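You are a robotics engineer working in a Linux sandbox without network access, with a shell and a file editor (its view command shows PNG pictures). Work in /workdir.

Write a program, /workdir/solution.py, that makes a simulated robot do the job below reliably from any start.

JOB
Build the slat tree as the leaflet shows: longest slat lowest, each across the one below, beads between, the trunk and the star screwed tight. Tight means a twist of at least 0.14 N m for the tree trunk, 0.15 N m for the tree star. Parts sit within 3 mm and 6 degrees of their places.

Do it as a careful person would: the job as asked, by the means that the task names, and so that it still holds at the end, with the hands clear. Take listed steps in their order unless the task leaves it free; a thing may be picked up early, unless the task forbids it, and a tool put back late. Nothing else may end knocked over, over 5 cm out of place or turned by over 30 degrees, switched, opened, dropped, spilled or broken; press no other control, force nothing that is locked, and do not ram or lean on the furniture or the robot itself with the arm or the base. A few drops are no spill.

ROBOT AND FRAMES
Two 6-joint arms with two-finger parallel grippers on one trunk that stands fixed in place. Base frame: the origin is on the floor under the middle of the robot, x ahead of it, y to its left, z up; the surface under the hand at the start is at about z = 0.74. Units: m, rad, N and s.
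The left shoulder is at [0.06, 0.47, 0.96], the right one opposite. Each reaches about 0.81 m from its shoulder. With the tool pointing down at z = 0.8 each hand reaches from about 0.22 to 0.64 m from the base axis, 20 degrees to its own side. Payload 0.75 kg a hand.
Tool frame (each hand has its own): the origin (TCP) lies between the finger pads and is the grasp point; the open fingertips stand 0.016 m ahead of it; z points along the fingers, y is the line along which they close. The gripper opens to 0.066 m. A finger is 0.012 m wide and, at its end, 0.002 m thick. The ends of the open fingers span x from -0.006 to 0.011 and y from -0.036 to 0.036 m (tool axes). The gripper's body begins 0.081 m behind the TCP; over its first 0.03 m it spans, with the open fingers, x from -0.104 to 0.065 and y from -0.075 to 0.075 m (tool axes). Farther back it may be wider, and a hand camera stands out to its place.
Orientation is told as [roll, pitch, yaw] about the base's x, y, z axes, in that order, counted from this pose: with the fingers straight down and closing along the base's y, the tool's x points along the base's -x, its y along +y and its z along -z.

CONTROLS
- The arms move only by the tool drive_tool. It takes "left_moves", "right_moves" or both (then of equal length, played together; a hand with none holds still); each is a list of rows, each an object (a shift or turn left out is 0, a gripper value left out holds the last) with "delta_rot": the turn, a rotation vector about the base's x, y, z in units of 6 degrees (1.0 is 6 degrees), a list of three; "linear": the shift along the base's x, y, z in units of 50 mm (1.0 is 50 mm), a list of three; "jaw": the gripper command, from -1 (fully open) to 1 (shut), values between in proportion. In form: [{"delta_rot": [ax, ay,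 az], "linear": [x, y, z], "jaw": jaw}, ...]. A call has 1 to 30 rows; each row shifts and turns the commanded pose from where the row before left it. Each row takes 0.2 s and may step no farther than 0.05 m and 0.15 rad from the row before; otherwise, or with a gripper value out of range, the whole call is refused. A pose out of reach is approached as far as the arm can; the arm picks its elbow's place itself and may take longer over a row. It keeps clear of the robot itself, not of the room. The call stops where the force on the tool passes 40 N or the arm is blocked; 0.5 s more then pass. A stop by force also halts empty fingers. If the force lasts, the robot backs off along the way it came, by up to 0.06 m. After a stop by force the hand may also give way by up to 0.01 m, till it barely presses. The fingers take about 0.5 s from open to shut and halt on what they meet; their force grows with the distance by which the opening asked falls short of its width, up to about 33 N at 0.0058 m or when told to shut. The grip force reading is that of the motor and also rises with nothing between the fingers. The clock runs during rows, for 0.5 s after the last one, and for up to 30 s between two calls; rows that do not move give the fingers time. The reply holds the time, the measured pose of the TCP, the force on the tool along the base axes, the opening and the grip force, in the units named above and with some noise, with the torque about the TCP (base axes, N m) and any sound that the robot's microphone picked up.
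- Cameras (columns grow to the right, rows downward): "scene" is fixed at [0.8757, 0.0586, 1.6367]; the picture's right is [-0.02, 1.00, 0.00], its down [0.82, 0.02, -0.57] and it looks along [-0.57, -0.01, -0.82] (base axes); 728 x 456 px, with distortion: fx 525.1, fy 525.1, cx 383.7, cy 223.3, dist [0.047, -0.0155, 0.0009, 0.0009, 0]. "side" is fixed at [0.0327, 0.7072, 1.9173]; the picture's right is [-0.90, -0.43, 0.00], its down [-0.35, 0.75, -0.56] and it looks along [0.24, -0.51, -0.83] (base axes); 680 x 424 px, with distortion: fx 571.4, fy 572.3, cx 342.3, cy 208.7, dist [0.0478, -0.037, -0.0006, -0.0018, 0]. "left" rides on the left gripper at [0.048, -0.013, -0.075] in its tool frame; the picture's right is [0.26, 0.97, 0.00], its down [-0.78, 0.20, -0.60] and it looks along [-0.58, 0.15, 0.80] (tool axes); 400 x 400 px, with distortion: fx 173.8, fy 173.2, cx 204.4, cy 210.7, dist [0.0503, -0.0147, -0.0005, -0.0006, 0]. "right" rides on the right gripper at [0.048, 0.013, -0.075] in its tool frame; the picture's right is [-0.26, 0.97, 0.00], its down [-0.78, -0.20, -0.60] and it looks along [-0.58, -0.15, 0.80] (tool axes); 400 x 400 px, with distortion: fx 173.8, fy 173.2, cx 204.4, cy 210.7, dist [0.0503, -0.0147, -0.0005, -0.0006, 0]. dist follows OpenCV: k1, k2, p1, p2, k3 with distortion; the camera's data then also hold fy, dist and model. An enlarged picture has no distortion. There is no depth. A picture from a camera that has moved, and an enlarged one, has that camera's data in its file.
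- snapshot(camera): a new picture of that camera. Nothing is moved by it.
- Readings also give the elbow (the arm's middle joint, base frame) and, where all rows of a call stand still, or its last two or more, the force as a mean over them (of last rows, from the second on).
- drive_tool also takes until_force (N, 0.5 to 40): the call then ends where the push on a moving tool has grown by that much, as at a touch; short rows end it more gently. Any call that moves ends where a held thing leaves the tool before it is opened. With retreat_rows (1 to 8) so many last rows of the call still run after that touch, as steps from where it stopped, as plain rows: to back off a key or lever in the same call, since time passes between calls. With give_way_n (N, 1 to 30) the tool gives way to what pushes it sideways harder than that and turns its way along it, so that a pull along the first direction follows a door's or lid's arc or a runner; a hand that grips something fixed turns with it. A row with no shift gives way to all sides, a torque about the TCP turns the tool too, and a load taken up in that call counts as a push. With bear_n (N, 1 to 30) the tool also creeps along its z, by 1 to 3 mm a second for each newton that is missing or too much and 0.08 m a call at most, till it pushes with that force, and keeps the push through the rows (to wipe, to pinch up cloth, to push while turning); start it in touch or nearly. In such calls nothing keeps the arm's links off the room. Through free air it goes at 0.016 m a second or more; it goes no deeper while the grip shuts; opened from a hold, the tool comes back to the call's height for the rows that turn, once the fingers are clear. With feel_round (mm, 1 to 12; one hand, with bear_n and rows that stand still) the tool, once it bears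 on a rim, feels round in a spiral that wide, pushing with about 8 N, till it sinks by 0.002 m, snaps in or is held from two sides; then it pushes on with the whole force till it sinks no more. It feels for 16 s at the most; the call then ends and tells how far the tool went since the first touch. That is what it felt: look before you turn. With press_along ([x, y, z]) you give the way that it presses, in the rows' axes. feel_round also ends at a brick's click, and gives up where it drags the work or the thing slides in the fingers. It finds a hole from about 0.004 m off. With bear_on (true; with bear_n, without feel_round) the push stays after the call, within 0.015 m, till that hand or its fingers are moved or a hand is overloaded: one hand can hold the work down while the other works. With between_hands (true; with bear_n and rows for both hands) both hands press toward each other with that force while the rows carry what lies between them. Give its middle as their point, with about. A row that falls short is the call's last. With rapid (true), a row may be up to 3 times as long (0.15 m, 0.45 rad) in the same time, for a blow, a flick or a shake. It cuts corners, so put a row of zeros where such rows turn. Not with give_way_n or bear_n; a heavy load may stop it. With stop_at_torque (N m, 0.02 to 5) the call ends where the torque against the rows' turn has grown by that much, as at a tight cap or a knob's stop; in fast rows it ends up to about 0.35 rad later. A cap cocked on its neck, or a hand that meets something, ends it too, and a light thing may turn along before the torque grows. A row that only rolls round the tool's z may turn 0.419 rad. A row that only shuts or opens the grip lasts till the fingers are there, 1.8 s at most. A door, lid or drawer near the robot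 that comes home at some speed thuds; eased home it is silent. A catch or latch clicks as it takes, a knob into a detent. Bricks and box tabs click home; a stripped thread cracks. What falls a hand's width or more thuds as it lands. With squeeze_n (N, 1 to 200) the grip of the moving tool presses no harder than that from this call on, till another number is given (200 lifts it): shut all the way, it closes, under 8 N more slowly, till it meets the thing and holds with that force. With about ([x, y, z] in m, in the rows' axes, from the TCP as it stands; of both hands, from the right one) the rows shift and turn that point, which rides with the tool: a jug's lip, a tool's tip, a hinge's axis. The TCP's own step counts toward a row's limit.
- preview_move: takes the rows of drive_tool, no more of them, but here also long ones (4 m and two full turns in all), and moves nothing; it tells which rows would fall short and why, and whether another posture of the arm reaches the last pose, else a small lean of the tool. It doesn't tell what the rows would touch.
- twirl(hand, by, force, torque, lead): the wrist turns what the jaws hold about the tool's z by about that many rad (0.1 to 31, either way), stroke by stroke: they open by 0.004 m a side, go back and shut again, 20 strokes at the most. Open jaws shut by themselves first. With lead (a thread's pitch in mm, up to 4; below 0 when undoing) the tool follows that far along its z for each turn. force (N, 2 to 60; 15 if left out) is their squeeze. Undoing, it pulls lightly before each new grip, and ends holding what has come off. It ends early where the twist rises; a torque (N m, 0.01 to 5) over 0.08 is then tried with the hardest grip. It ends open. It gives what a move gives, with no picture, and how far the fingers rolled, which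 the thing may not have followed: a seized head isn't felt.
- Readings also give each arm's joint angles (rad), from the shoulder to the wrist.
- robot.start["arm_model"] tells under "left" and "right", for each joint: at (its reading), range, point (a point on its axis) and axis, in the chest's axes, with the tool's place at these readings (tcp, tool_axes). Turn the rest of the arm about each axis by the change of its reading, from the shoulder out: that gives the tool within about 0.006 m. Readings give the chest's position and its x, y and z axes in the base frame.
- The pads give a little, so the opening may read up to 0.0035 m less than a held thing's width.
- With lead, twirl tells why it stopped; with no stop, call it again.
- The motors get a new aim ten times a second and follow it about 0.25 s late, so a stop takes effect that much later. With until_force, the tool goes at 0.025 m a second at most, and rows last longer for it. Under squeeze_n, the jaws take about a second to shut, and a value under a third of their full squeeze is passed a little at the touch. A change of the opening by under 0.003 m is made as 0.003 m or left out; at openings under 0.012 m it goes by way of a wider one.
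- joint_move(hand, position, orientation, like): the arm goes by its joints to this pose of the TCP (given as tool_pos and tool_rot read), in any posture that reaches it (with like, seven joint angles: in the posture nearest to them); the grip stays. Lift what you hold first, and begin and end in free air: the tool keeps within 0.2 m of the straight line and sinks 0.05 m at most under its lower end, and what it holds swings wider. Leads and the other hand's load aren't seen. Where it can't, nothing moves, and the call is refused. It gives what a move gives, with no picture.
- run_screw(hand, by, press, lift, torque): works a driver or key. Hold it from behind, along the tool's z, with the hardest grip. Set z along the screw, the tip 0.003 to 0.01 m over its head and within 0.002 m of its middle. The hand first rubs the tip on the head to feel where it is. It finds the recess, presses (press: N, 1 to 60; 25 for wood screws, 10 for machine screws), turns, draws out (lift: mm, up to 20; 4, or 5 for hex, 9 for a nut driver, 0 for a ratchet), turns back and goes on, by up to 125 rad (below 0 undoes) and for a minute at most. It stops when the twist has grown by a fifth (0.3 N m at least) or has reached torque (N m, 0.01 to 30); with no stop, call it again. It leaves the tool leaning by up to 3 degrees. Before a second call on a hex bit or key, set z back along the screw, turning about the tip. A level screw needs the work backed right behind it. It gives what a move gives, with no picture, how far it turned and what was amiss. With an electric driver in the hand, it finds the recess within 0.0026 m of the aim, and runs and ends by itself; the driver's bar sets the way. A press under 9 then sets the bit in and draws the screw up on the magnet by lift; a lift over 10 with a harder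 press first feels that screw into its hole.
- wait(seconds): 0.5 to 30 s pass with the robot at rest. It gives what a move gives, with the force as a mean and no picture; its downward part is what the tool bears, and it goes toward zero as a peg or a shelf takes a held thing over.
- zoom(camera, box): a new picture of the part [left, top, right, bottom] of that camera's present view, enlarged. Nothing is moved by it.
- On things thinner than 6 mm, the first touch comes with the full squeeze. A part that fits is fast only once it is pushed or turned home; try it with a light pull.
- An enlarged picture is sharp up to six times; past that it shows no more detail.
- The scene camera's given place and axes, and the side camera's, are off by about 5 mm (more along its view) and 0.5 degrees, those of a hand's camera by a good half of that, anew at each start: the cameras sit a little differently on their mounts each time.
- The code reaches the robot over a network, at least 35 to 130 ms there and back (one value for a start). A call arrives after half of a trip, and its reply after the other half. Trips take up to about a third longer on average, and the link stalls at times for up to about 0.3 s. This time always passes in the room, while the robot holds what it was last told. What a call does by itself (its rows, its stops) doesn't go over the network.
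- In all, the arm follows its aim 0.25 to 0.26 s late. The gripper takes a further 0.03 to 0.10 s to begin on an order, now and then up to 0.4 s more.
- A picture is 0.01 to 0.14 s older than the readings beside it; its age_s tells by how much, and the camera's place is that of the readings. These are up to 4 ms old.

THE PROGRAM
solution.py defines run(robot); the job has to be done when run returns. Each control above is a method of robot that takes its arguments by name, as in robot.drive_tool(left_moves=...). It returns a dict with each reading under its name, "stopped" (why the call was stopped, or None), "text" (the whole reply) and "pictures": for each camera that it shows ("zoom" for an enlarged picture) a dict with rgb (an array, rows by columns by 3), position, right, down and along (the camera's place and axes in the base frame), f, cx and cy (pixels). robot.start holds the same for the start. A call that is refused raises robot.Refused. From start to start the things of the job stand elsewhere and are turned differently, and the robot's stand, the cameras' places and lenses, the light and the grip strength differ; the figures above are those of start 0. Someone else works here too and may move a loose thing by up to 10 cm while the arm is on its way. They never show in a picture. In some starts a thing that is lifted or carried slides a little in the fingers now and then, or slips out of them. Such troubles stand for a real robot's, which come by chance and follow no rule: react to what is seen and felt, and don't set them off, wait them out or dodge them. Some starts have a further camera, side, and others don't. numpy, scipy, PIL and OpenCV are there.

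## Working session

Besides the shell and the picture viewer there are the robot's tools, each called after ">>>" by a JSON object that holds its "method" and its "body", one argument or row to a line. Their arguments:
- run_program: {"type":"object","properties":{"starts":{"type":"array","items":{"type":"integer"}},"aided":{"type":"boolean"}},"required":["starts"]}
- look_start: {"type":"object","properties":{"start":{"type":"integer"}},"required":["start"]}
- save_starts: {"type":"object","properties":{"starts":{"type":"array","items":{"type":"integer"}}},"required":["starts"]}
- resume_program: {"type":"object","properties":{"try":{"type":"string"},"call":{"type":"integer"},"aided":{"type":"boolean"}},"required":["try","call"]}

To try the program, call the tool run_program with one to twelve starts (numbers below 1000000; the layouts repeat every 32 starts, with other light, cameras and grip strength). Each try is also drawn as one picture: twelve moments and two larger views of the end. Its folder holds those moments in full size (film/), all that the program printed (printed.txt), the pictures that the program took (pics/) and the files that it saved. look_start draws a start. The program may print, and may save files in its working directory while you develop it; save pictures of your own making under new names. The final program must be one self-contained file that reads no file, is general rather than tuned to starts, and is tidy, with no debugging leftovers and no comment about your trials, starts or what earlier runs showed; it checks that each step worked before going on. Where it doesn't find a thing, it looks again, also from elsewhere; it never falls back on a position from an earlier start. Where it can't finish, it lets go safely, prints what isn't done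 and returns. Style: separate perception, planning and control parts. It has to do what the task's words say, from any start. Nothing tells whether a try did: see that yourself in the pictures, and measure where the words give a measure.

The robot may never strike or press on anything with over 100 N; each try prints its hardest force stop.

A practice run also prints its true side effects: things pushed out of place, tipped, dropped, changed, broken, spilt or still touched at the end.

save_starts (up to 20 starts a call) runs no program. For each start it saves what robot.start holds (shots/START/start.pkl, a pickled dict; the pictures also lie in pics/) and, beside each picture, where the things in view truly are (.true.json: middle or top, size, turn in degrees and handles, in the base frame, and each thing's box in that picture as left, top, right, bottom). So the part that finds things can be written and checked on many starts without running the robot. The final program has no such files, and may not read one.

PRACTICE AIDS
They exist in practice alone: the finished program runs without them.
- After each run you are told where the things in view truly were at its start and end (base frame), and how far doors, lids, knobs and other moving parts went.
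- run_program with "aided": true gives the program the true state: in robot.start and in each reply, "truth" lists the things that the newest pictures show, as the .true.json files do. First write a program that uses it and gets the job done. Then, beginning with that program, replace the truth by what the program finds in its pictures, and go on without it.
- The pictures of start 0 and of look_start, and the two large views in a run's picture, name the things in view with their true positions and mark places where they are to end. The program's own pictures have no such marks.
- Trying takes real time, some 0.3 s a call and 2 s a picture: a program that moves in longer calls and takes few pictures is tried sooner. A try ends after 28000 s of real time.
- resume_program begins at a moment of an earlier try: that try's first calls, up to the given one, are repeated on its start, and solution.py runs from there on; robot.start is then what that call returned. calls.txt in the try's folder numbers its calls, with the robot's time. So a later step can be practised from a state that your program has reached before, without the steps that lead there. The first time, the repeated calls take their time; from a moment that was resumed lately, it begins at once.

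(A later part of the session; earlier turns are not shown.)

```bash
cd /workdir; cat src/32_filter.py src/20_shapes.py
```

```text
# ======================================================================================
# Perception, 2: the filter
# ======================================================================================


def spread(flat=0.0, yaw=0.0, rise=0.0, tilt=0.0):
    """Standard deviations of a twist; flat and rise in mm, yaw and tilt in degrees."""
    return np.array([flat * MM, flat * MM, rise * MM, tilt * DEG, tilt * DEG, yaw * DEG])


class Trace:
    """A visible stretch of one piece's outline in one view, and where the picture has it."""

    def __init__(self, thing, piece, points, normals, landmark):
        every = max(1, len(points) // (30 if landmark else 70))
        self.thing, self.piece, self.points, self.normals, self.landmark = thing, piece, points[::every], normals[::every], landmark
        self.blur = self.targets = self.found = self.reach = None

    def linearise(self, view, camera_twists):
        """Pixels of the points, and how they move along their normals with the filter's errors."""
        points = carry(self.thing.pose(), self.points)
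        slopes = np.einsum('ni,nij->nj', self.normals, view.slopes(points))
        twists = self.thing.twists(camera_twists.shape[1]) - camera_twists
        return view.pixels(points), np.c_[slopes, np.cross(points, slopes)], twists

    def scale(self, view):
        """Pixels per metre."""
        return view.lens.focal[0] / norm(carry(self.thing.pose(), self.points.mean(0)) - view.camera.place())

    def noise(self, view):
        """An edge's error in pixels: the picture's own, and the model's tenth of a millimetre."""
        faint = 1.0 if self.piece.paint in ('green', 'red', 'yellow') else 2.0
        return faint * np.hypot(0.35, 0.1 * MM * self.scale(view))

    def misses(self, view):
        return ((view.pixels(carry(self.thing.pose(), self.points)) - self.targets) * self.normals).sum(1)


class Sighting:
    """How much of a thing's outline a view should show, and which share of that it does.

    Straight edges fit wherever a long thing is along its length, so there a landmark has to fit too: an end or the hole.
    """

    def __init__(self, view, thing, traces):
        slides = not thing.mounted() if thing.kind == 'slat' else thing.kind == 'trunk' and thing.held()
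        self.points, self.ends, self.merit, matched, landmarks = 0, 0, 0, 0, []
        for trace in traces:
            good = trace.found & (np.abs(trace.misses(view)) < 1.2 + 1.2 * trace.noise(view) + trace.blur)
            self.merit += 2 * good.sum() - len(good)
            if trace.landmark and len(good) >= 6 and (slides or (thing.kind == 'bead' and not thing.mounted())):
                landmarks.append(good.mean() > 0.35)
            if not isinstance(trace.piece, Mouth):
                too_thin = trace.piece.girth < min(8 * MM, 4.5 / trace.scale(view))      # so its colour may not show
                self.points += good.sum() + (~good).sum() * (0.25 if too_thin else 1)
                self.ends += trace.landmark and good.mean() >= 0.5
                matched += good.sum()
        self.share = min(matched / max(self.points, 1), 0.5 if landmarks and not any(landmarks) else 1)
        self.missing = self.points >= (20 if thing.mounted() else 8) and self.share < 0.6
        self.seen = self.points >= 8 and self.share >= 0.6 and (any(landmarks) or not slides)
        self.amiss = self.missing or not all(landmarks)


def verdict(sightings):
    """1 where a view bears out a group of things on the whole, -1 where it doesn't, 0 where it can't tell."""
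    return int(np.sign(sum(sighting.points * (int(sighting.seen) - int(sighting.missing)) for sighting in sightings)))


def convincing(before, after):
    """Whether a fit with more slack is so good that a group of things must have moved. Glare can feign less."""
    share = sum(sighting.points * sighting.share for sighting in after) / max(1, sum(sighting.points for sighting in after))
    gain = sum(sighting.merit for sighting in after) - sum(sighting.merit for sighting in before)
    return verdict(after) > 0 and gain > 0 and share > (0.8 if verdict(before) > 0 else 0.7)


class Filter:
    """An iterated Kalman filter over the poses of all frames, measured by outline edges."""

    def __init__(self):
        self.nodes, self.things, self.hands = [], [], []
        self.covariance = np.zeros((0, 0))
        self.random = np.random.default_rng(0)

    def allot(self, deviations):
        size = len(self.covariance)
        self.covariance = np.pad(self.covariance, (0, len(deviations)))
        columns = np.arange(size, size + len(deviations))
        self.covariance[columns, columns] = np.square(deviations)
        return columns

    def enter(self, node):
        self.nodes.append(node)
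        if isinstance(node, Thing):
            self.things.append(node)
        return node

    def forget(self, thing):
        self.nodes.remove(thing)
        self.things.remove(thing)
        first, count = thing.columns[0], len(thing.columns)
        self.covariance = np.delete(np.delete(self.covariance, thing.columns, 0), thing.columns, 1)
        for node in self.nodes:
            if node.columns[0] > first:
                node.columns = node.columns - count

    def family(self, thing):
        """A thing and all that rides on it."""
        return [thing] + [member for child in self.things if child.parent is thing for member in self.family(child)]

    def loosen(self, node, deviations):
        twists = adjoint(node.pivot()) * deviations
        self.covariance[np.ix_(node.columns, node.columns)] += twists @ twists.T

    def state(self):
        return [node.value() for node in self.nodes], self.covariance.copy()

    def restore(self, state):
        values, self.covariance = state
        self.apply(values, np.zeros(len(self.covariance)))

    def reset(self, node, local, parent, deviations):
        """Puts a frame somewhere anew, with no memory of what was known about it."""
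        node.local, node.parent = local, parent
        self.covariance[node.columns] = 0
        self.covariance[:, node.columns] = 0
        self.loosen(node, deviations)

    def drift(self, thing, camera):
        """How a thing on the table moves with each of a camera's errors if it is to stay put in the picture."""
        pose, twists = thing.pose(), camera.twists(len(self.covariance))
        ray, moves = pose[:3, 3] - camera.place(), twists[:3] + np.cross(twists[3:].T, pose[:3, 3]).T
        moves -= np.outer(ray / ray[2], moves[2])
        return np.vstack([pose[:3, :3].T @ moves, np.outer(pose[2, :3], twists[5])])

    def sight(self, thing, camera):
        """Takes a thing's place as read off a picture, so that it shares that camera's errors."""
        change = np.eye(len(self.covariance))
        change[thing.columns] = self.drift(thing, camera)
        self.covariance = change @ self.covariance @ change.T

    def shake(self, camera, deviations):
        """Adds doubt about a camera's pose, and about the places of all things with it."""
        moves = np.eye(len(self.covariance))
        for thing in self.things:
            moves[thing.columns] = self.drift(thing, camera)
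        moves = moves[:, camera.columns] * deviations
        self.covariance += moves @ moves.T

    def doubt(self, node, other, point):
        """The level direction in which the place of one frame against another is least certain."""
        size = len(self.covariance)
        twists = node.twists(size) - other.twists(size)
        moves = (twists[:3] + np.cross(twists[3:].T, point).T)[:2]
        return np.r_[np.linalg.eigh(moves @ self.covariance @ moves.T)[1][:, 1], 0]

    def apply(self, values, error):
        for node, value in zip(self.nodes, values):
            node.assign(value, error[node.columns])

    def hidden(self, view, points, paints, owners):
        """Which points lie behind something, or before their own colour. Owners are (thing, piece) and rows."""
        eye, result = view.camera.place(), np.zeros(len(points), bool)
        for thing in self.things + [finger for hand in self.hands for finger in hand.fingers]:
            pose, margin = thing.pose(), (1.5 if thing.kind == 'finger' else 0.7) * MM
            gaps = ray_gaps(eye, points, carry(pose, [solid.middle for solid in thing.solids]))[0]
            for solid, gap in zip(thing.solids, gaps.T):
                near = (gap < solid.radius + 2 * margin) & ~result
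                for owner, piece, rows in owners:
                    if owner is thing and (piece is solid or not isinstance(piece, Solid)):
                        near[rows] = False
                rows = np.flatnonzero(near)
                if len(rows):
                    enters, leaves = ray_spans(eye, points[rows], pose, solid, margin)
                    behind = (paints[rows] == solid.paint) & (solid.paint != 'stone')
                    result[rows[(enters < leaves) & (leaves > 0) & ((enters < 1) | behind)]] = True
        enters, leaves = ray_spans(eye, points, np.eye(4), DECK, 2 * MM)
        return result | ((enters < leaves) & (leaves > 0) & (enters < 1)) | self.behind_arms(view.camera, points)

    def behind_arms(self, camera, points):
        result = np.zeros(len(points), bool)
        for hand in self.hands:
            if camera.parent is not hand.tool:
                balls = hand.body_balls(hand.arm.read)
                gaps, along = ray_gaps(camera.place(), points, balls[:, :3])
                result |= ((gaps < balls[:, 3]) & (along < 1)).any(1)
        return result

    def traces(self, view, things):
        """The stretches of the things' outlines that a view should show."""
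        traces = []
        for thing in things:
            eye = carry(inverse(thing.pose()), view.camera.place())
            for piece in thing.shape:
                points, normals = outline(view, thing, piece) if piece.paint else ([], [])
                if len(points):
                    stretches = piece.stretches(points, eye, norm(eye - piece.middle) / view.lens.focal[0])
                    traces += [Trace(thing, piece, points[mask], normals[mask], landmark) for mask, landmark in stretches if mask.any()]
        if not traces:
            return []
        ends = np.cumsum([len(trace.points) for trace in traces])
        owners = [(trace.thing, trace.piece, slice(end - len(trace.points), end)) for trace, end in zip(traces, ends)]
        points = np.concatenate([carry(trace.thing.pose(), trace.points) for trace in traces])
        paints = np.concatenate([np.full(len(trace.points), trace.piece.paint) for trace in traces])
        keep = ~self.hidden(view, points, paints, owners)
        for trace, (_, _, rows) in zip(traces, owners):
            trace.points, trace.normals = trace.points[keep[rows]], trace.normals[keep[rows]]
        traces = [trace for trace in traces if len(trace.points) >= 3]
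        for trace in traces:
            eye = carry(inverse(trace.thing.pose()), view.camera.place())
            trace.blur = trace.scale(view) * trace.piece.blur(trace.points, eye) if isinstance(trace.piece, Plank) else 0.0
        return traces

    def search(self, view, things):
        """The error, among many likely ones, that lays the outlines best on the picture's colours."""
        size = len(self.covariance)
        traces = [trace for trace in self.traces(view, things) if trace.piece.paint in View.TINTS]
        if not traces:
            return np.zeros(size)
        camera_twists, probes = view.camera.twists(size), []
        for trace in traces:
            every = max(1, len(trace.points) // 14)
            points = carry(trace.thing.pose(), trace.points[::every])
            slopes = view.slopes(points)
            moves = np.concatenate([slopes, np.cross(points[:, None], slopes)], -1)
            pixels = view.pixels(points)
            probes.append((trace, pixels, trace.normals[::every], moves, trace.thing.twists(size) - camera_twists))
        values, vectors = np.linalg.eigh(self.covariance)
        root = vectors * np.sqrt(np.maximum(values, 0))
        modes = np.concatenate([(moves @ (twists @ root)).reshape(-1, size) for *_, moves, twists in probes])
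        variances, directions = np.linalg.eigh(2 * modes.T @ modes / len(modes))      # in pixels squared
        count = min(int((variances > 1).sum()), 8)
        if variances[-1] < 4:
            return np.zeros(size)
        basis, best, width = root @ directions[:, -count:], np.zeros(count), 1.3
        for _ in range(4):
            blur = float(np.clip(0.2 * width * np.sqrt(variances[-1]), 1.0, 12.0))
            maps = {paint: cv2.GaussianBlur(view.maps[paint], (0, 0), blur) for paint in {t.piece.paint for t in traces}}
            tries = best + width * self.random.standard_normal((900, count))
            tries[0], tries[1] = best, 0
            score = -0.1 * (tries ** 2).sum(1)
            for trace, pixels, normals, moves, twists in probes:
                moved = pixels + np.einsum('nij,sj->sni', moves @ (twists @ basis), tries)
                image = maps[trace.piece.paint]
                contrast = sample(image, moved - blur * normals) - sample(image, moved + 1.5 * blur * normals)
                score += contrast.sum(1)
            best, width = tries[score.argmax()], 0.45 * width
        return basis @ best

    def fit(self, view, things, start):
        """Moves the estimate to the picture's edges. Gives the new covariance and the sightings."""
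        size, values = len(self.covariance), [node.value() for node in self.nodes]
        error, covariance = start, self.covariance
        for step in range(6):
            self.apply(values, error)
            traces, camera_twists = self.traces(view, things), view.camera.twists(size)
            for trace in traces:
                pixels, rows, twists = trace.linearise(view, camera_twists)
                deviation = np.sqrt(np.maximum(((rows @ (twists @ covariance @ twists.T)) * rows).sum(1), 0))
                trace.reach = np.clip(2.5 * deviation + max(2.0, 5 - step) + trace.blur, 0, 10 + view.lens.focal[0] / 40)
                offset, trace.found = view.find_edges(trace.piece.paint, pixels, trace.normals, trace.reach)
                trace.targets = pixels + trace.normals * offset[:, None]
            for _ in range(2):
                information, pull = self.normal_equations(view, traces, max(0.0, 1 - step / 4))
                covariance = np.linalg.solve(np.eye(size) + self.covariance @ information, self.covariance)
                error = covariance @ (information @ error - pull)
                self.apply(values, error)
        sightings = {thing: Sighting(view, thing, [trace for trace in traces if trace.thing is thing]) for thing in things}
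        return (covariance + covariance.T) / 2, sightings

    def normal_equations(self, view, traces, caution):
        size = len(self.covariance)
        information, pull, camera_twists = np.zeros((size, size)), np.zeros(size), view.camera.twists(size)
        for trace in traces:
            if trace.found.sum() < 3:
                continue
            pixels, rows, twists = trace.linearise(view, camera_twists)
            misses = ((pixels - trace.targets) * trace.normals).sum(1)
            noise = trace.noise(view)
            vagueness = np.hypot(noise, trace.blur) + caution * 0.25 * trace.reach
            weights = trace.found / (1 + (misses / (1.5 * vagueness + caution * 0.125 * trace.reach)) ** 2) ** 2 / vagueness ** 2
            weights *= min(0.5, 20 / len(weights))
            # An outline may also look evenly too thick or too thin; that is estimated and dropped.
            total, leverage = weights.sum() + 1 / noise ** 2, weights @ rows
            information += twists.T @ (rows.T @ (rows * weights[:, None]) - np.outer(leverage, leverage) / total) @ twists
            pull += twists.T @ (rows.T @ (weights * misses) - leverage * (weights @ misses) / total)
        return information, pull

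    def trial(self, view, thing):
        """How well a thing could be fitted to a view, and its pose then. Changes nothing."""
        state = self.state()
        sighting, local = self.fit(view, [thing], np.zeros(len(self.covariance)))[1][thing], thing.local
        self.restore(state)
        return sighting, local

    def update(self, view, things):
        """Takes in a view. Things that it doesn't show where they should be have no say."""
        state, sightings, things = self.state(), {}, list(things)
        while things:
            covariance, found = self.fit(view, things, self.search(view, things))
            sightings.update(found)
            doubtful = [thing for thing in things if found[thing].points and found[thing].share < 0.6]
            if not doubtful:
                self.covariance = covariance
                break
            self.restore(state)
            worst = min(found[thing].share for thing in doubtful)
            things = [thing for thing in things if thing not in doubtful or found[thing].share > max(0.4, worst)]
        return sightings


# ======================================================================================
# Shapes. A part's origin is the middle of its underside, with z along its hole.
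# ======================================================================================

TABLE_Z = 0.74
BASE_RADIUS, BASE_HEIGHT, STUD_TOP = 47 * MM, 24.3 * MM, 36.4 * MM
COLLAR_RADIUS, COLLAR_HEIGHT, ROD_RADIUS, TRUNK_HEIGHT = 13 * MM, 34 * MM, 3 * MM, 186 * MM
SLAT_LENGTHS = [190 * MM, 165 * MM, 140 * MM, 115 * MM, 90 * MM, 65 * MM]
SLAT_WIDTH, SLAT_HEIGHT, HOLE_RADIUS = 23.6 * MM, 10.8 * MM, 3.5 * MM
BEAD_RADIUS, BEAD_HEIGHT = 10.3 * MM, 14.8 * MM
STAR_HEIGHT, STAR_RADIUS, STAR_THICKNESS = 67 * MM, 28 * MM, 11.3 * MM
TRUNK_SEAT, STAR_SEAT = 5 * MM, 8 * MM      # floors of the holder's two pockets
POCKET_OFFSET = 40 * MM
FINGERTIP = 16 * MM                         # ahead of the TCP
PAD = 10 * MM                               # the middle of the pinch, ahead of the TCP
FULL_GAP = 66 * MM


class Solid:
    """A convex piece of a thing. Its outline is looked for in pictures unless paint is None."""

    def __init__(self, points, paint, coarse=None, waist=(0, -np.inf, np.inf)):
        """The waist is an axis and two bounds on it, beyond which lie the ends of a long thing."""
        self.points, self.paint, self.waist = np.asarray(points, float), paint, waist
        self.coarse = self.points if coarse is None else coarse
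        self.planes = np.unique(ConvexHull(self.coarse).equations.round(6), axis=0)
        self.middle = (self.coarse.min(0) + self.coarse.max(0)) / 2
        self.radius = np.linalg.norm(self.coarse - self.middle, axis=1).max()
        self.girth = np.ptp(self.coarse, axis=0).min()

    def stretches(self, points, eye, pixel):
        """Masks that split outline points, each with whether it is a landmark."""
        axis, low, high = self.waist
        below, above = points[:, axis] < low, points[:, axis] > high
        return [(~below & ~above, False), (below, True), (above, True)]


class Plank(Solid):
    """A lacquered board. A side that is seen at a glancing angle mirrors the table and hardly shows its paint."""

    def blur(self, points, eye):
        """How far within the outline the paint may seem to end."""
        sides = self.planes[np.abs(self.planes[:, 2]) < 0.01]
        rays = (eye - points) / np.linalg.norm(eye - points, axis=1)[:, None]
        glances = rays @ sides[:, :3].T
        pale = (points @ sides[:, :3].T + sides[:, 3] > -0.9 * MM) & (glances > 0) & (glances < 0.3)
        return self.girth * (pale * glances / np.hypot(glances, rays[:, 2:] + 1e-9)).max(1)


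class Rim:
    """A circular edge within a thing's outline, seen only from the side that it faces."""

    def __init__(self, radius, z, paint, facing=1):
        self.points, self.paint, self.facing = rings([(radius, z)], 48), paint, facing
        self.middle, self.radius, self.girth = np.array([0, 0, z]), radius, 2 * radius

    def faces(self, eye, pixel):
        return self.facing * (eye - self.middle)[2] > 0.4 * norm(eye - self.middle) and self.radius > 5 * pixel

    def stretches(self, points, eye, pixel):
        return [(np.full(len(points), self.faces(eye, pixel)), False)]


class Mouth(Rim):
    """One end of a hole: dark within (paint 'hole'), or bounding the paint where one sees right through."""

    def __init__(self, z, other_z, paint):
        super().__init__(HOLE_RADIUS, z, paint, np.sign(z - other_z))
        self.other_z = other_z

    def stretches(self, points, eye, pixel):
        share = (self.other_z - eye[2]) / (self.middle[2] - eye[2] + 1e-9)
        room = self.radius - np.linalg.norm(eye[:2] + share * (points - eye)[:, :2], axis=1)
        return [((room < 0) & self.faces(eye, pixel) if self.paint == 'hole' else room > max(4 * pixel, 0.3 * MM), True)]


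def rings(profile, count):
    a = np.arange(count) * 2 * np.pi / count
    return np.concatenate([np.c_[r * np.cos(a), r * np.sin(a), np.full(count, z)] for r, z in profile])


def lathe(profile_mm, paint, waist_mm=(-np.inf, np.inf)):
    profile = np.array(profile_mm) * MM
    return Solid(rings(profile, 48), paint, rings(profile, 12), (2, *np.multiply(waist_mm, MM)))


def box(low_mm, high_mm, paint=None):
    ends = np.array([low_mm, high_mm]) * MM
    return Solid([[x, y, z] for x in ends[:, 0] for y in ends[:, 1] for z in ends[:, 2]], paint)


def hole(height, paint):
    ends = 0.7 * MM, height - 0.7 * MM
    return [Mouth(z, other_z, look) for z, other_z in (ends, ends[::-1]) for look in ('hole', paint)]


def slat_shape(length):
    layers = []
    for z, inset in ((0, 0.6 * MM), (0.6 * MM, 0), (SLAT_HEIGHT - 0.6 * MM, 0), (SLAT_HEIGHT, 0.6 * MM)):
        end, side = length / 2 - 0.3 * MM - 1.41 * inset, SLAT_WIDTH / 2 - inset
        neck = end - 0.92 * side
        layers.append([(x, y, z) for x, y in ((end, 0), (neck, side), (-neck, side), (-end, 0), (-neck, -side), (neck, -side))])
    return [Plank(np.concatenate(layers), 'green', waist=(0, 10 * MM - length / 2, length / 2 - 10 * MM))] + hole(SLAT_HEIGHT, 'green')


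def bead_shape():
    return [lathe([(8.6, 0), (10, 2.2), (10.3, 4.2), (10.3, 10.6), (10, 12.6), (8.6, 14.8)], 'red')] + hole(BEAD_HEIGHT, 'red')


def base_shape():
    return [lathe([(47, 0), (45, 22), (43.1, 24.3)], 'stone'), Rim(43.1 * MM, BASE_HEIGHT, 'stone'),
            lathe([(3.85, 24.3), (3.85, 35.4), (2.85, 36.4)], 'yellow')]


def trunk_shape():
    return [lathe([(12, 0), (12.9, 1), (12.9, 33), (12, 34)], 'brown', (35, np.inf)), Rim(12.9 * MM, 33 * MM, 'brown'),
            lathe([(2.8, 34), (2.8, 185), (1.9, 186)], 'yellow', (0, 184.5))]


def star_shape():
    middle = np.array([0, STAR_HEIGHT - STAR_RADIUS])
    pieces = [lathe([(11, 0), (11, 11), (8.5, 18), (5, 25)], 'yellow')]
    for k in range(5):
        corners = [middle + r * np.array([np.sin(a), np.cos(a)]) for r, a in
                   ((0, 0), (0.48 * STAR_RADIUS, (72 * k - 36) * DEG), (STAR_RADIUS, 72 * k * DEG),
                    (0.48 * STAR_RADIUS, (72 * k + 36) * DEG))]
        pieces.append(Solid([[x, s * STAR_THICKNESS / 2, z] for x, z in corners for s in (-1, 1)], 'yellow'))
    return pieces


def holder_shape():
    return [box((-74.9, -30, 0), (74.9, 30, 15.3), 'wood')]


def finger_shape(side):
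    """A finger in tool axes, with its pad on the plane y = 0, from sections (half width, y, y, z)."""
    sections = [(7, 0, 2, 16), (12, 0, 9, -10), (19, 5, 17, -38), (29, 7, 27, -52), (27, 7, 27, -81)]
    corners = MM * np.array([[(s * x, side * y, z) for s in (-1, 1) for y in (inner, outer)] for x, inner, outer, z in sections])
    return [Solid(corners[:3].reshape(-1, 3), None), Solid(corners[2:].reshape(-1, 3), None)]


DECK = box((-300, -700, 778), (181, 700, 841))    # the robot's own platform, in the base frame

# Balls (x, y, z, radius) in tool axes: the finger rail, the wrist, the bracket and the camera.
PALM_BALLS = MM * np.array(
    [(x, y, -96, 17) for x in (-15, 15) for y in (-60, -36, -12, 12, 36, 60)]
    + [(0, 0, z, 32) for z in (-125, -150, -175, -200)]
    + [(-45, 0, -125, 20), (-80, -10, -110, 25), (-80, 10, -110, 25), (53, -13, -80, 13), (53, 13, -80, 13)], float)

# Balls that fill a finger, from its tip on, with its pad on the plane y = 0.
FINGER_BALLS = MM * np.array([(side * x, y, z, radius) for x, y, z, radius in (
    (4, 1, 13, 3), (5, 2, 5, 4), (7, 4, -7, 5), (9, 7, -21, 7), (11, 11, -37, 9), (17, 17, -55, 13), (17, 17, -72, 13))
    for side in (-1, 1)], float)


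def balls_of(kind, length):
    """Balls that roughly fill a part, the one at its middle first."""
    if kind == 'slat':
        ends = length / 2 / MM - 11
        return MM * np.array([(x, 0, 5, 12) for x in np.r_[0, np.linspace(-ends, ends, 8)]])
    if kind == 'holder':
        return MM * np.array([(x, 0, 0, 33) for x in (0, -55, -28, 28, 55)], float)
    if kind == 'base':
        return np.c_[np.vstack([(0, 0, 12 * MM), rings([(33 * MM, 12 * MM)], 10)]), np.full(11, 16 * MM)]
    return MM * np.array({'bead': [(0, 0, 7, 11)], 'star': [(0, 0, 39, 28), (0, 0, 7, 12)],
                          'trunk': [(0, 0, z, 15 if z < 34 else 7) for z in (90, 10, 24, 45, 60, 75, 105, 120, 150, 180)]}[kind], float)


def carry_balls(pose, balls):
    return np.c_[carry(pose, balls[:, :3]), balls[:, 3]]
```

```bash
cd /workdir; cat src/30_estimate.py; cat dev/ed.py dev/y1.py dev/drop.py
```

```text
# ======================================================================================
# Perception, 1: frames whose poses are estimated, and pictures
# ======================================================================================


class Node:
    """A rigid frame. Its error is a twist in its own axes, held in the filter's columns."""

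    def __init__(self, columns, local, parent=None):
        self.columns, self.local, self.parent = columns, local, parent

    def pose(self):
        return self.local if self.parent is None else self.parent.pose() @ self.local

    def place(self):
        return self.pose()[:3, 3].copy()

    def twists(self, size):
        """How the frame moves with each of the filter's errors."""
        result = np.zeros((6, size)) if self.parent is None else self.parent.twists(size)
        if self.columns is not None:
            result[:, self.columns] = adjoint(self.pose())
        return result

    def pivot(self):
        """The frame, in its own axes, in which it is apt to shift and turn."""
        return np.eye(4)

    def value(self):
        return self.local

    def assign(self, value, error):
        self.local = value @ frame(error[:3], turn(error[3:]))


class ArmNode(Node):
    """The tool's true pose: the joints as read, plus their offsets and their sag under gravity."""

    SPREAD = np.r_[np.array([1.5, 2, 2.5, 3, 3, 4]) * DEG, np.array([1, 1, 0.5]) * DEG, [1 * MM] * 3]

    def __init__(self, columns, chain):
        super().__init__(columns, np.zeros(len(self.SPREAD)))
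        self.chain, self.read, self.cache = chain, None, (None, None)

    @staticmethod
    def influence(q):
        result = np.hstack([np.eye(6), np.zeros((6, 3))])
        forearm = np.cos(q[1] + q[2])
        tool = forearm * np.cos(q[4]) - np.sin(q[1] + q[2]) * np.sin(q[4]) * np.cos(q[3])
        result[1, 6] = 0.7 * np.cos(q[1]) + 0.5 * forearm + 0.1 * tool - 0.8
        result[2, 7] = forearm + 0.2 * tool - 0.9
        result[4, 8] = tool
        return result

    def true_pose(self, q):
        return shifted(self.chain.pose(q + self.influence(q) @ self.local[:9]), self.local[9:])

    def joints_for(self, pose):
        """The readings at which the tool truly has this pose."""
        q = self.chain.joints(shifted(pose, -self.local[9:]))
        return q - self.influence(q - self.local[:6]) @ self.local[:9]

    def pose(self):
        key = self.read.tobytes() + self.local.tobytes()
        if key != self.cache[0]:
            self.cache = key, self.true_pose(self.read)
        return self.cache[1]

    def twists(self, size):
        result, influence = np.zeros((6, size)), self.influence(self.read)
        joints = self.chain.twists(self.read + influence @ self.local[:9])
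        result[:, self.columns] = np.hstack([joints @ influence, np.eye(6)[:, :3]])
        return result

    def assign(self, value, error):
        self.local = value + error


class Thing(Node):
    def __init__(self, kind, shape, columns, local, parent=None, length=0.0):
        super().__init__(columns, local, parent)
        self.kind, self.shape, self.length = kind, shape, length
        self.solids = [piece for piece in shape if isinstance(piece, Solid)]
        self.credit, self.witnesses = 1, set()      # how often, and by which cameras, it was confirmed

    def mounted(self):
        return isinstance(self.parent, Thing)

    def held(self):
        return self.parent is not None and not self.mounted()

    def root(self):
        return self.parent.root() if self.mounted() else self

    def lying(self):
        return slant(self.pose()) > 45 * DEG

    def pivot(self):
        if self.held():
            return inverse(self.local) @ frame((0, 0, PAD))
        return frame(axes=self.local[:3, :3].T)

    def balls(self):
        return carry_balls(self.pose(), balls_of(self.kind, self.length))

    def above(self, height):
        """The point on its axis at a height over its underside."""
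        return carry(self.pose(), (0, 0, height))


def sample(image, pixels):
    """Bilinear samples of an image at an array of (column, row)."""
    flat = np.ascontiguousarray(pixels, np.float32).reshape(-1, 2)
    rows = -(-max(len(flat), 1) // 1000)
    padded = np.zeros((rows * 1000, 2), np.float32)
    padded[:len(flat)] = flat
    values = cv2.remap(image, padded.reshape(rows, 1000, 2), None, cv2.INTER_LINEAR, borderMode=cv2.BORDER_REPLICATE)
    return values.reshape((-1,) + image.shape[2:])[:len(flat)].reshape(pixels.shape[:-1] + image.shape[2:])


def given_pose(picture):
    left, _, right = np.linalg.svd(np.array([picture['right'], picture['down'], picture['along']], float).T)
    return frame(picture['position'], left @ right)


def white_of(rgb):
    """A camera's colour cast, from the bright and nearly grey pixels."""
    pixels = rgb[::2, ::2].reshape(-1, 3).astype(float)
    grey = pixels[(pixels.max(1) > 110) & (pixels.max(1) < 250) & (pixels.min(1) > 0.75 * pixels.max(1))]
    if len(grey) < 300:
        return np.array([1.05, 1.0, 0.92])
    white = np.median(grey, axis=0)
    return white / white[1]


class Lens:
    def __init__(self, picture):
        self.focal = np.array([picture['f'], picture.get('fy') or picture['f']], float)
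        self.centre = np.array([picture['cx'], picture['cy']], float)
        self.distortion = picture.get('dist')
        self.size = np.array(picture['rgb'].shape[1::-1])

    def pixels(self, points):
        """Pixels of points that are given in the camera's axes."""
        depth = np.maximum(points[..., 2], 1e-3)
        x, y = points[..., 0] / depth, points[..., 1] / depth
        if self.distortion is not None:
            k1, k2, p1, p2, k3 = self.distortion
            r2 = np.minimum(x * x + y * y, 3.0)
            gain = 1 + k1 * r2 + k2 * r2 ** 2 + k3 * r2 ** 3
            x, y = x * gain + 2 * p1 * x * y + p2 * (r2 + 2 * x * x), y * gain + p1 * (r2 + 2 * y * y) + 2 * p2 * x * y
        return np.clip(np.stack([x, y], -1) * self.focal + self.centre, -2e4, 2e4)

    def rays(self, pixels):
        pixels = np.asarray(pixels, float)
        rays = np.concatenate([(pixels - self.centre) / self.focal, np.ones(pixels.shape[:-1] + (1,))], -1)
        for _ in range(5):
            rays[..., :2] += (pixels - self.pixels(rays)) / self.focal
        return rays

    def shows(self, pixels, border=0):
        return ((pixels >= border) & (pixels <= self.size - 1 - border)).all(-1)


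class Camera(Node):
    def __init__(self, name, columns, local, parent, picture):
        super().__init__(columns, local, parent)
        self.name, self.given, self.lens, self.white = name, local, Lens(picture), white_of(picture['rgb'])


class View:
    """A picture, with maps that are about 1 where it has a paint's colour and 0 where it is grey."""

    TINTS = ('green', 'red', 'yellow', 'wood')

    def __init__(self, camera, picture):
        self.camera, self.lens = camera, Lens(picture)
        self.rgb = (picture['rgb'] / camera.white).astype(np.float32)
        clipped = np.clip((picture['rgb'].min(-1, keepdims=True) - 225.0) / 25, 0, 1).astype(np.float32)
        self.rgb += clipped * (self.rgb[..., 1:2] - self.rgb)
        self.smooth = cv2.GaussianBlur(self.rgb, (0, 0), 0.7)
        red, green, blue = np.moveaxis(np.log(self.smooth + 6), -1, 0)
        a, b = red - green, green - blue
        yellow = np.minimum(np.minimum((b - a) / 0.33, b / 0.6), (a + 0.08) / 0.2)
        self.maps = {'green': np.minimum(-a / 0.28, (b + 0.08) / 0.3), 'red': (a - np.abs(b)) / 0.6, 'yellow': yellow,
                     'wood': np.minimum(np.minimum(a / 0.22, b / 0.27), np.minimum(1.5 - 5 * (b - a), 1.0 - 10 * (a - b))),
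                     'stone': np.minimum(1.3 - 6 * np.hypot(a, b), (green - 3.3) / 0.8)}
        self.maps['brown'] = np.minimum(np.minimum(a / 0.18, b / 0.08), 2 - 3.5 * (a - b))
        self.maps = {paint: np.clip(values, 0, 1) for paint, values in self.maps.items()}

    def pixels(self, points):
        return self.lens.pixels(carry(inverse(self.camera.pose()), points))

    def slopes(self, points):
        """Pixels per metre, as an array of points by 2 by 3."""
        steps = self.pixels(points[:, None] + 1e-5 * np.vstack([np.eye(3), np.zeros(3)]))
        return ((steps[:, :3] - steps[:, 3:]) / 1e-5).transpose(0, 2, 1)

    def on_level(self, pixels, z):
        """Where the rays through pixels meet a height; far away for those that never do."""
        pose = self.camera.pose()
        rays = self.lens.rays(pixels) @ pose[:3, :3].T
        return pose[:3, 3] + rays * ((z - pose[2, 3]) / np.minimum(rays[..., 2], -1e-3))[..., None]

    def paint(self, name, pixels):
        return sample(self.maps[name], pixels)

    def find_edges(self, paint, pixels, normals, reach):
        """For outline points: how far along its normal the picture has each edge, and whether it has one."""
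        steps = np.arange(-np.ceil(reach.max()) - 3, np.ceil(reach.max()) + 3.1, 0.5)
        lines = pixels[:, None] + normals[:, None] * steps[None, :, None]
        rows, inner = np.arange(len(pixels)), np.arange(6, len(steps) - 7)
        nearness = np.where(np.abs(steps[inner]) <= reach[:, None], np.exp(-(steps[inner] / reach[:, None]) ** 2), 0)
        if paint in self.TINTS:
            painted = self.paint(paint, lines)
            painted = painted > np.clip(0.55 * painted.max(1, keepdims=True), 0.22, 0.5)      # glare pales a paint
            score = nearness * (painted[:, inner] & ~painted[:, inner + 1] & ~painted[:, inner + 4])
            best = inner[score.argmax(1)]
            colours = sample(self.rgb, lines[rows[:, None], best[:, None] + np.arange(-6, 7)])
            # Only the hue that the ground lacks is measured, so shadows beside the edge have no say.
            ground = colours[:, 10:].mean(1) + 1
            hue = colours[:, :4].mean(1) + 1
            hue -= ground * ((hue * ground).sum(1) / (ground ** 2).sum(1))[:, None]
            tint = np.einsum('nsc,nc->ns', colours, hue / (np.linalg.norm(hue, axis=1)[:, None] + 1e-6))
            peak = tint[:, :7].argmax(1)
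            inside, outside = tint[rows, peak], tint[:, 10:].mean(1)
            cover = np.clip((tint - outside[:, None]) / np.maximum(inside - outside, 1)[:, None], 0, 1)
            cover[np.arange(13) < peak[:, None]] = 1
            offset = steps[best - 6] + 0.5 * (cover.sum(1) - 0.5)
            found = (score.max(1) > 0) & (inside - outside > 4)
        else:
            colours = sample(self.smooth, lines)
            change = colours[:, 2:] - colours[:, :-2]
            level = colours[:, 1:-1].mean(-1) + 25
            strength = (change.mean(-1) if paint == 'hole' else np.linalg.norm(change, axis=-1) / 1.7) / level
            here, before, after = strength[:, inner - 1], strength[:, inner - 2], strength[:, inner]
            good = (here >= before) & (here > after) & (here > (0.012 if paint == 'stone' else 0.03))
            if paint in self.maps:
                good &= self.paint(paint, lines[:, inner - 4]) > 0.5
            score = nearness * good * np.sqrt(np.maximum(here, 0))
            k = score.argmax(1)
            here, before, after = here[rows, k], before[rows, k], after[rows, k]
            offset = steps[inner[k]] + 0.25 * (after - before) / np.maximum(2 * here - before - after, 1e-9)
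            found = score.max(1) > 0
        return offset, found & self.lens.shows(pixels + normals * offset[:, None], 3)


def outline(view, thing, piece):
    """Points on a piece's outline (in the thing's axes) and their normals in the picture, away from the paint."""
    nothing = np.zeros((0, 3)), np.zeros((0, 2))
    to_camera = inverse(view.camera.pose()) @ thing.pose()
    points, seen = piece.points, carry(to_camera, piece.points)
    if seen[:, 2].max() < 0.02 or (isinstance(piece, Rim) and piece.radius * view.lens.focal[0] < 3 * seen[0, 2]):
        return nothing
    if seen[:, 2].min() < 0.015:
        front = seen[:, 2] >= 0.015
        a, b = np.meshgrid(np.flatnonzero(front), np.flatnonzero(~front))
        share = ((seen[a, 2] - 0.015) / (seen[a, 2] - seen[b, 2]))[..., None]
        points = np.vstack([points[front], (points[a] * (1 - share) + points[b] * share).reshape(-1, 3)])
        seen = carry(to_camera, points)
    flat = seen[:, :2] / seen[:, 2:] * view.lens.focal + view.lens.centre
    if (flat.max(0) < 0).any() or (flat.min(0) > view.lens.size).any():
        return nothing
    a = cv2.convexHull(flat.astype(np.float32), returnPoints=False)[:, 0]
    b = np.roll(a, -1)
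    sides = flat[b] - flat[a]
    lengths = np.linalg.norm(sides, axis=1) + 1e-9
    ends = np.r_[0, np.cumsum(lengths)]
    along = np.arange(1.0, ends[-1], max(2.0, ends[-1] / 3000))
    k = np.searchsorted(ends, along) - 1
    share = (along - ends[k]) / lengths[k]
    share = (share * seen[a[k], 2] / (share * seen[a[k], 2] + (1 - share) * seen[b[k], 2]))[:, None]
    samples = points[a[k]] * (1 - share) + points[b[k]] * share
    normals = np.c_[sides[k, 1], -sides[k, 0]] / lengths[k, None]
    normals *= np.sign(((flat[a[k]] - flat[a].mean(0)) * normals).sum(1))[:, None]
    keep = view.lens.shows(view.lens.pixels(carry(to_camera, samples)), 4)
    return samples[keep], normals[keep] * (-1 if isinstance(piece, Mouth) and piece.paint != 'hole' else 1)


def ray_spans(eye, points, pose, solid, margin):
    """Where the rays from the eye (0) through the points (1) enter and leave a slightly grown solid."""
    back = inverse(pose)
    start = carry(back, eye)
    rates = (carry(back, points) - start) @ solid.planes[:, :3].T
    room = margin - (solid.planes[:, :3] @ start + solid.planes[:, 3])
    crossing = room / np.where(np.abs(rates) < 1e-12, 1e-12, rates)
    return np.where(rates < 0, crossing, -np.inf).max(1), np.where(rates >= 0, crossing, np.inf).min(1)


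def ray_gaps(eye, points, middles):
    """For each ray and each of some places: how near it passes, and where along it."""
    rays, towards = points - eye, middles - eye
    along = np.maximum(rays @ towards.T / (rays ** 2).sum(1)[:, None], 0)
    squares = (towards ** 2).sum(1) - along ** 2 * (rays ** 2).sum(1)[:, None]
    return np.sqrt(np.maximum(squares, 0)), along

def sub(p,a,b):
    p='/workdir/src/'+p+'.py';s=open(p).read()
    assert s.count(a)==1,(p,s.count(a),a)
    open(p,'w').write(s.replace(a,b))
def between(p,a,b,new):
    p='/workdir/src/'+p+'.py';s=open(p).read();i=s.index(a);j=s.index(b,i) if b else len(s);open(p,'w').write(s[:i]+new+s[j:])

# ---- dev wrapper: logging only ----
import pickle,time,traceback,os
np.set_printoptions(precision=1,suppress=True,linewidth=200)
LOG=[];REPLAY=None;STOP=None;RESUME=None;HOOK=None
import glob,io,sys
if os.path.exists('/workdir/dev/opt.py'): exec(open('/workdir/dev/opt.py').read())
def folder(n):
    a,_,b=str(n).partition('.');return glob.glob('/workdir/runs/%03d_start%s'%(int(a),b or '*'))[0]
class Halt(BaseException): pass
class Spy:
    def __init__(s,r):
        s.r=r;s.start=r.start;s.Refused=r.Refused;s.tag='';s.n=0;s.old=[];s.clock=0;s.depth=0;s.out=open('trace.txt','w');s.truth=None;s.skip=None
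        if REPLAY:
            d=folder(REPLAY[0]);s.start=pickle.load(open(d+'/start.pkl','rb'))
            s.old=[e for f in sorted(glob.glob(d+'/log_*.pkl')) for e in pickle.load(open(f,'rb'))];s.old=([None]*(s.old[0]['n']-1)+s.old)[:REPLAY[1]]
    def say(s,*a): print('%4d %5.0f %s'%(s.n,s.clock,' '*s.depth),*a,file=s.out,flush=True)
    def __getattr__(s,n):
        def f(**k):
            if s.n<len(s.old):
                e=s.old[s.n];assert (e['kind']=='pic')==(n in('snapshot','zoom')),(s.n,n)
                r=e['r'] if e['kind']=='move' else dict(pictures={'zoom' if n=='zoom' else k['camera']:e['pic']},truth=e['truth'])
                if s.n==len(s.old)-1: s.say('-- live from here')
            else: r=getattr(s.r,n)(**k)
            s.n+=1;s.clock=r.get('clock',s.clock)
            if n in('snapshot','zoom'): LOG.append(dict(kind='pic',tag=s.tag,cam=k['camera'],pic=list(r['pictures'].values())[0],truth=r.get('truth'),n=s.n));s.truth=r.get('truth')
            else:
                LOG.append(dict(kind='move',tag=s.tag,call=n,args=k,r={a:b for a,b in r.items() if a!='pictures'},n=s.n))
                odd=[l for l in r['text'].split('\n') if any(w in l.lower() for w in('sound','heard','thud','click','crack','short'))]
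                if r['stopped'] or odd: s.say('!!',r['stopped'],odd)
            return r
        return f
def label(x):
    if isinstance(x,Hand): return x.name
    if isinstance(x,Thing): return x.kind+('%d'%round(x.length/MM) if x.length else '')
    if isinstance(x,Grasp): return 'G(%s %s lean%.0f off%.0f c%.2f)'%(x.hand.name,label(x.thing),x.style[1]/DEG,x.style[2]/MM,x.cost)
    if isinstance(x,(float,np.floating)): return '%.3g'%x
    if isinstance(x,(int,str,bool,np.bool_)): return str(x)
    if isinstance(x,np.ndarray) and x.shape==(4,4): return str((x[:3,3]/MM).round().astype(int))
    return ''
NAMES={'tree slat':'slat','barrel bead':'bead','cast stone base':'base','tree trunk':'trunk','tree star':'star','trunk holder':'holder'}
def instrument(spy,job):
    def wrapm(cls,name,after=None):
        g=getattr(cls,name)
        def f(self,*a,**k):
            spy.say(name,*[l for l in map(label,a) if l]);spy.depth+=1;old=spy.tag;spy.tag=name
            try:
                r=g(self,*a,**k)
                if after: spy.say('=',after(self,a,r))
                return r
            except Setback as e:
                if not hasattr(e,'said'): e.said=1;spy.say('SETBACK',e)
                raise
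            finally: spy.depth-=1;spy.tag=old
        setattr(cls,name,f)
    inv=lambda s,a,r:' '.join('%s(%d,%d)'%(label(t),t.credit,len(t.witnesses)) for t in s.world.things)
    for n in 'survey look_again'.split(): wrapm(Job,n,inv)
    for n in 'recover inspect_top check_slats locate_tree place_base set_trunk screw_trunk add_layer square set_star screw_star check_tree clear_hands put_aside'.split():
        if hasattr(Job,n): wrapm(Job,n)
    def wrapq(cls,name,after):
        g=getattr(cls,name)
        def f(self,*a,**k):
            r=g(self,*a,**k);spy.say(name,after(self,a,r));return r
        setattr(cls,name,f)
    wrapm(Skills,'pick',lambda s,a,r:('gap %.1f'%(a[0].hand.gap/MM),'in hand',str((a[0].thing.local[:3,3]-a[0].grip[:3,3])/MM),str(turn_vector(a[0].thing.local[:3,:3]@a[0].grip[:3,:3].T)/DEG)))
    for n in 'set_down thread hold_down regrip draw'.split(): wrapm(Skills,n)
    wrapm(Skills,'wrench',lambda s,a,r:r)
    wrapq(Skills,'line_up',lambda s,a,r:(r,str(a[0].miss(a[1](0),a[0].load().local[:3,3])/MM)))
    def wraps(name,after):
        g=getattr(Skills,name)
        def f(*a):
            r=g(*a);spy.say(name,after(a,r));return r
        setattr(Skills,name,staticmethod(f))
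    wraps('stroke',lambda a,r:(r,a[0].twist,'q6 %.2f'%a[0].arm.read[5],'z %.1f'%(a[1].local[2,3]/MM)))
    wraps('spin',lambda a,r:(r,a[0].twist,'gap %.1f'%(a[0].gap/MM),'z %.1f'%(job.trunk.local[2,3]/MM)))
    wrapq(Hand,'press',lambda s,a,r:'%s %s lag %s z %.1f'%(s.name,a[0]/MM,s.lag/MM,(s.load() or s.tool).place()[2]/MM))
    wrapq(Hand,'roll',lambda s,a,r:'%.2f %s %s q6 %.2f'%(a[0],r,s.twist,s.arm.read[5]))
    wrapq(Scene,'relocate',lambda s,a,r:r)
    wrapq(Skills,'enter',lambda s,a,r:(r,str((a[0].load().place()-a[2].point())/MM)))
    wrapq(Job,'measure_slats',lambda s,a,r:str(np.array([s.askew(k) for k in range(2,len(s.stack),2)])/DEG))
    wrapq(Hand,'holds',lambda s,a,r:(r,s.gap))
    def record(view,sightings):
        W=job.world;e=view.entry
        if e and e['kind']=='pic':
            e.update(campose=view.camera.pose(),white=view.camera.white,things=[(t.kind,t.length,t.pose()) for t in W.things],tools=[(h.pose(),h.gap) for h in W.hands])
    v0=View.__init__
    def vinit(self,*a): v0(self,*a);self.entry=LOG[-1] if LOG else None
    View.__init__=vinit
    g0=Scene.study
    def study(self,view):
        t0=time.process_time();b=view.camera.pose();S=g0(self,view);d=inverse(b)@view.camera.pose();record(view,S)
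        spy.say('. %s%s %.1fmm %.1fdeg'%(view.camera.name[:2],'z' if view.lens.distortion is None else '',norm(d[:3,3])/MM,norm(turn_vector(d[:3,:3]))/DEG),' '.join('%s%d%s'%(t.kind[:2].upper() if q.missing else t.kind[:2],min(9,q.share*10),'' if q.missing else '!' if q.amiss else '' if q.seen else '?') for t,q in S.items() if q.points>=8),'%.1fs'%(time.process_time()-t0))
        return S
    Scene.study=study
    for n in('measure','take_stock'):
        def mk(g):
            def f(self,view,*a):
                r=g(self,view,*a)
                for v in (view if isinstance(view,list) else [view]):
                    if v: record(v,None)
                return r
            return f
        setattr(Scene,n,mk(getattr(Scene,n)))
    p0=Job.attempt
    def attempt(self,name,step):
        if STOP and STOP in name: raise Halt()
        with open('state_%04d.pkl'%spy.n,'wb') as f: Pk(f).dump((name,job.__dict__))
        def traced():
            try: step()
            except Setback as e:
                if not hasattr(e,'said'): spy.say('SETBACK',e)
                raise
            except Exception: spy.say('CRASH',traceback.format_exc()[-1500:]);print('CRASH');raise
        return p0(self,name,traced)
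    Job.attempt=attempt
    r0=Scene.refit
    def refit(self,views,S,thing,slack):
        p=thing.pose();r0(self,views,S,thing,slack);d=inverse(p)@thing.pose()
        if norm(d[:3,3])>1e-6: spy.say('  REFIT',label(thing),'%.1fmm %.1fdeg'%(norm(d[:3,3])/MM,norm(turn_vector(d[:3,:3]))/DEG))
    Scene.refit=refit
    g1=Filter.update
    def update(self,view,things):
        S=g1(self,view,things)
        if 'refit' in(sys._getframe(1).f_code.co_name,sys._getframe(2).f_code.co_name) and any(q.points>=8 for q in S.values()): spy.say('  again',view.camera.name[:2],' '.join('%s%d%s(%d)'%(t.kind[:2].upper() if q.missing else t.kind[:2],min(9,q.share*10),'!'*(q.amiss and not q.missing),q.merit) for t,q in S.items() if q.points>=8))
        return S
    Filter.update=update
class Pk(pickle.Pickler):
    def persistent_id(s,o):
        if isinstance(o,Spy): return 'robot'
        if isinstance(o,type) and globals().get(o.__name__) is o and o.__module__==__name__: return 'c:'+o.__name__
def restore(spy,run,n):
    class Un(pickle.Unpickler):
        def persistent_load(s,p): return spy if p=='robot' else globals()[p[2:]]
    name,d=Un(open(folder(run)+'/state_%04d.pkl'%n,'rb')).load()
    job=Job.__new__(Job);job.__dict__.update(d);spy.n=n
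    return job
def run(robot):
    spy=Spy(robot);t0=time.time()
    try:
        job=restore(spy,*RESUME) if RESUME else Job(spy)
        instrument(spy,job)
        if HOOK: HOOK(job,spy)
        job.run()
    except Halt: print('halted')
    except Exception: print(traceback.format_exc()[-900:])
    finally:
        print('calls',spy.n,'sim %.0f'%spy.clock,'real %.0f'%(time.time()-t0),'cpu %.0f'%time.process_time())
        LOG[:]=[shrink(e) for e in LOG]
        pickle.dump(spy.start,open('start.pkl','wb'))
        for k in range(0,len(LOG),120): pickle.dump(LOG[k:k+120],open('log_%02d.pkl'%(k//120),'wb'))
def shrink(e): return e
def layout(spy):
    import json
    def key(T): return np.array([t['centre'][:2] for n in('cast stone base','tree star') for t in T if t['name']==n])
    mine=key(spy.start['truth'])
    return int(np.argmin([np.abs(key(T)-mine).sum() for T in pickle.load(open('/workdir/dev/layouts.pkl','rb'))]))
def dropper(job,spy,kind,phase,share,which):
    """test harness: lets go of a load on purpose"""
    d0=Hand.drive;state=dict(done=set())
    def drive(self,rows,**k):
        load=self.load();step=job.steps_left()[0][0] if job.steps_left() else ''
        if load and load.kind==kind and spy.tag==phase and len(rows)>(5 if phase=='pick' else 9) and any(w in step for w in which) and step not in state['done'] and not k:
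            state['done'].add(step);rows=[dict(r) for r in rows];i=int(share*(len(rows)-3));spy.say('DROP',step,i,len(rows))
            rows[i]['jaw']=float(1-2*min(FULL_GAP,self.gap+0.016)/FULL_GAP);rows+=[dict(STILL) for _ in range(max(0,i+5-len(rows))+3)]
            rows[i+4]['jaw']=1.0
            print('DROP',step)
        return d0(self,rows,**k)
    Hand.drive=drive
```

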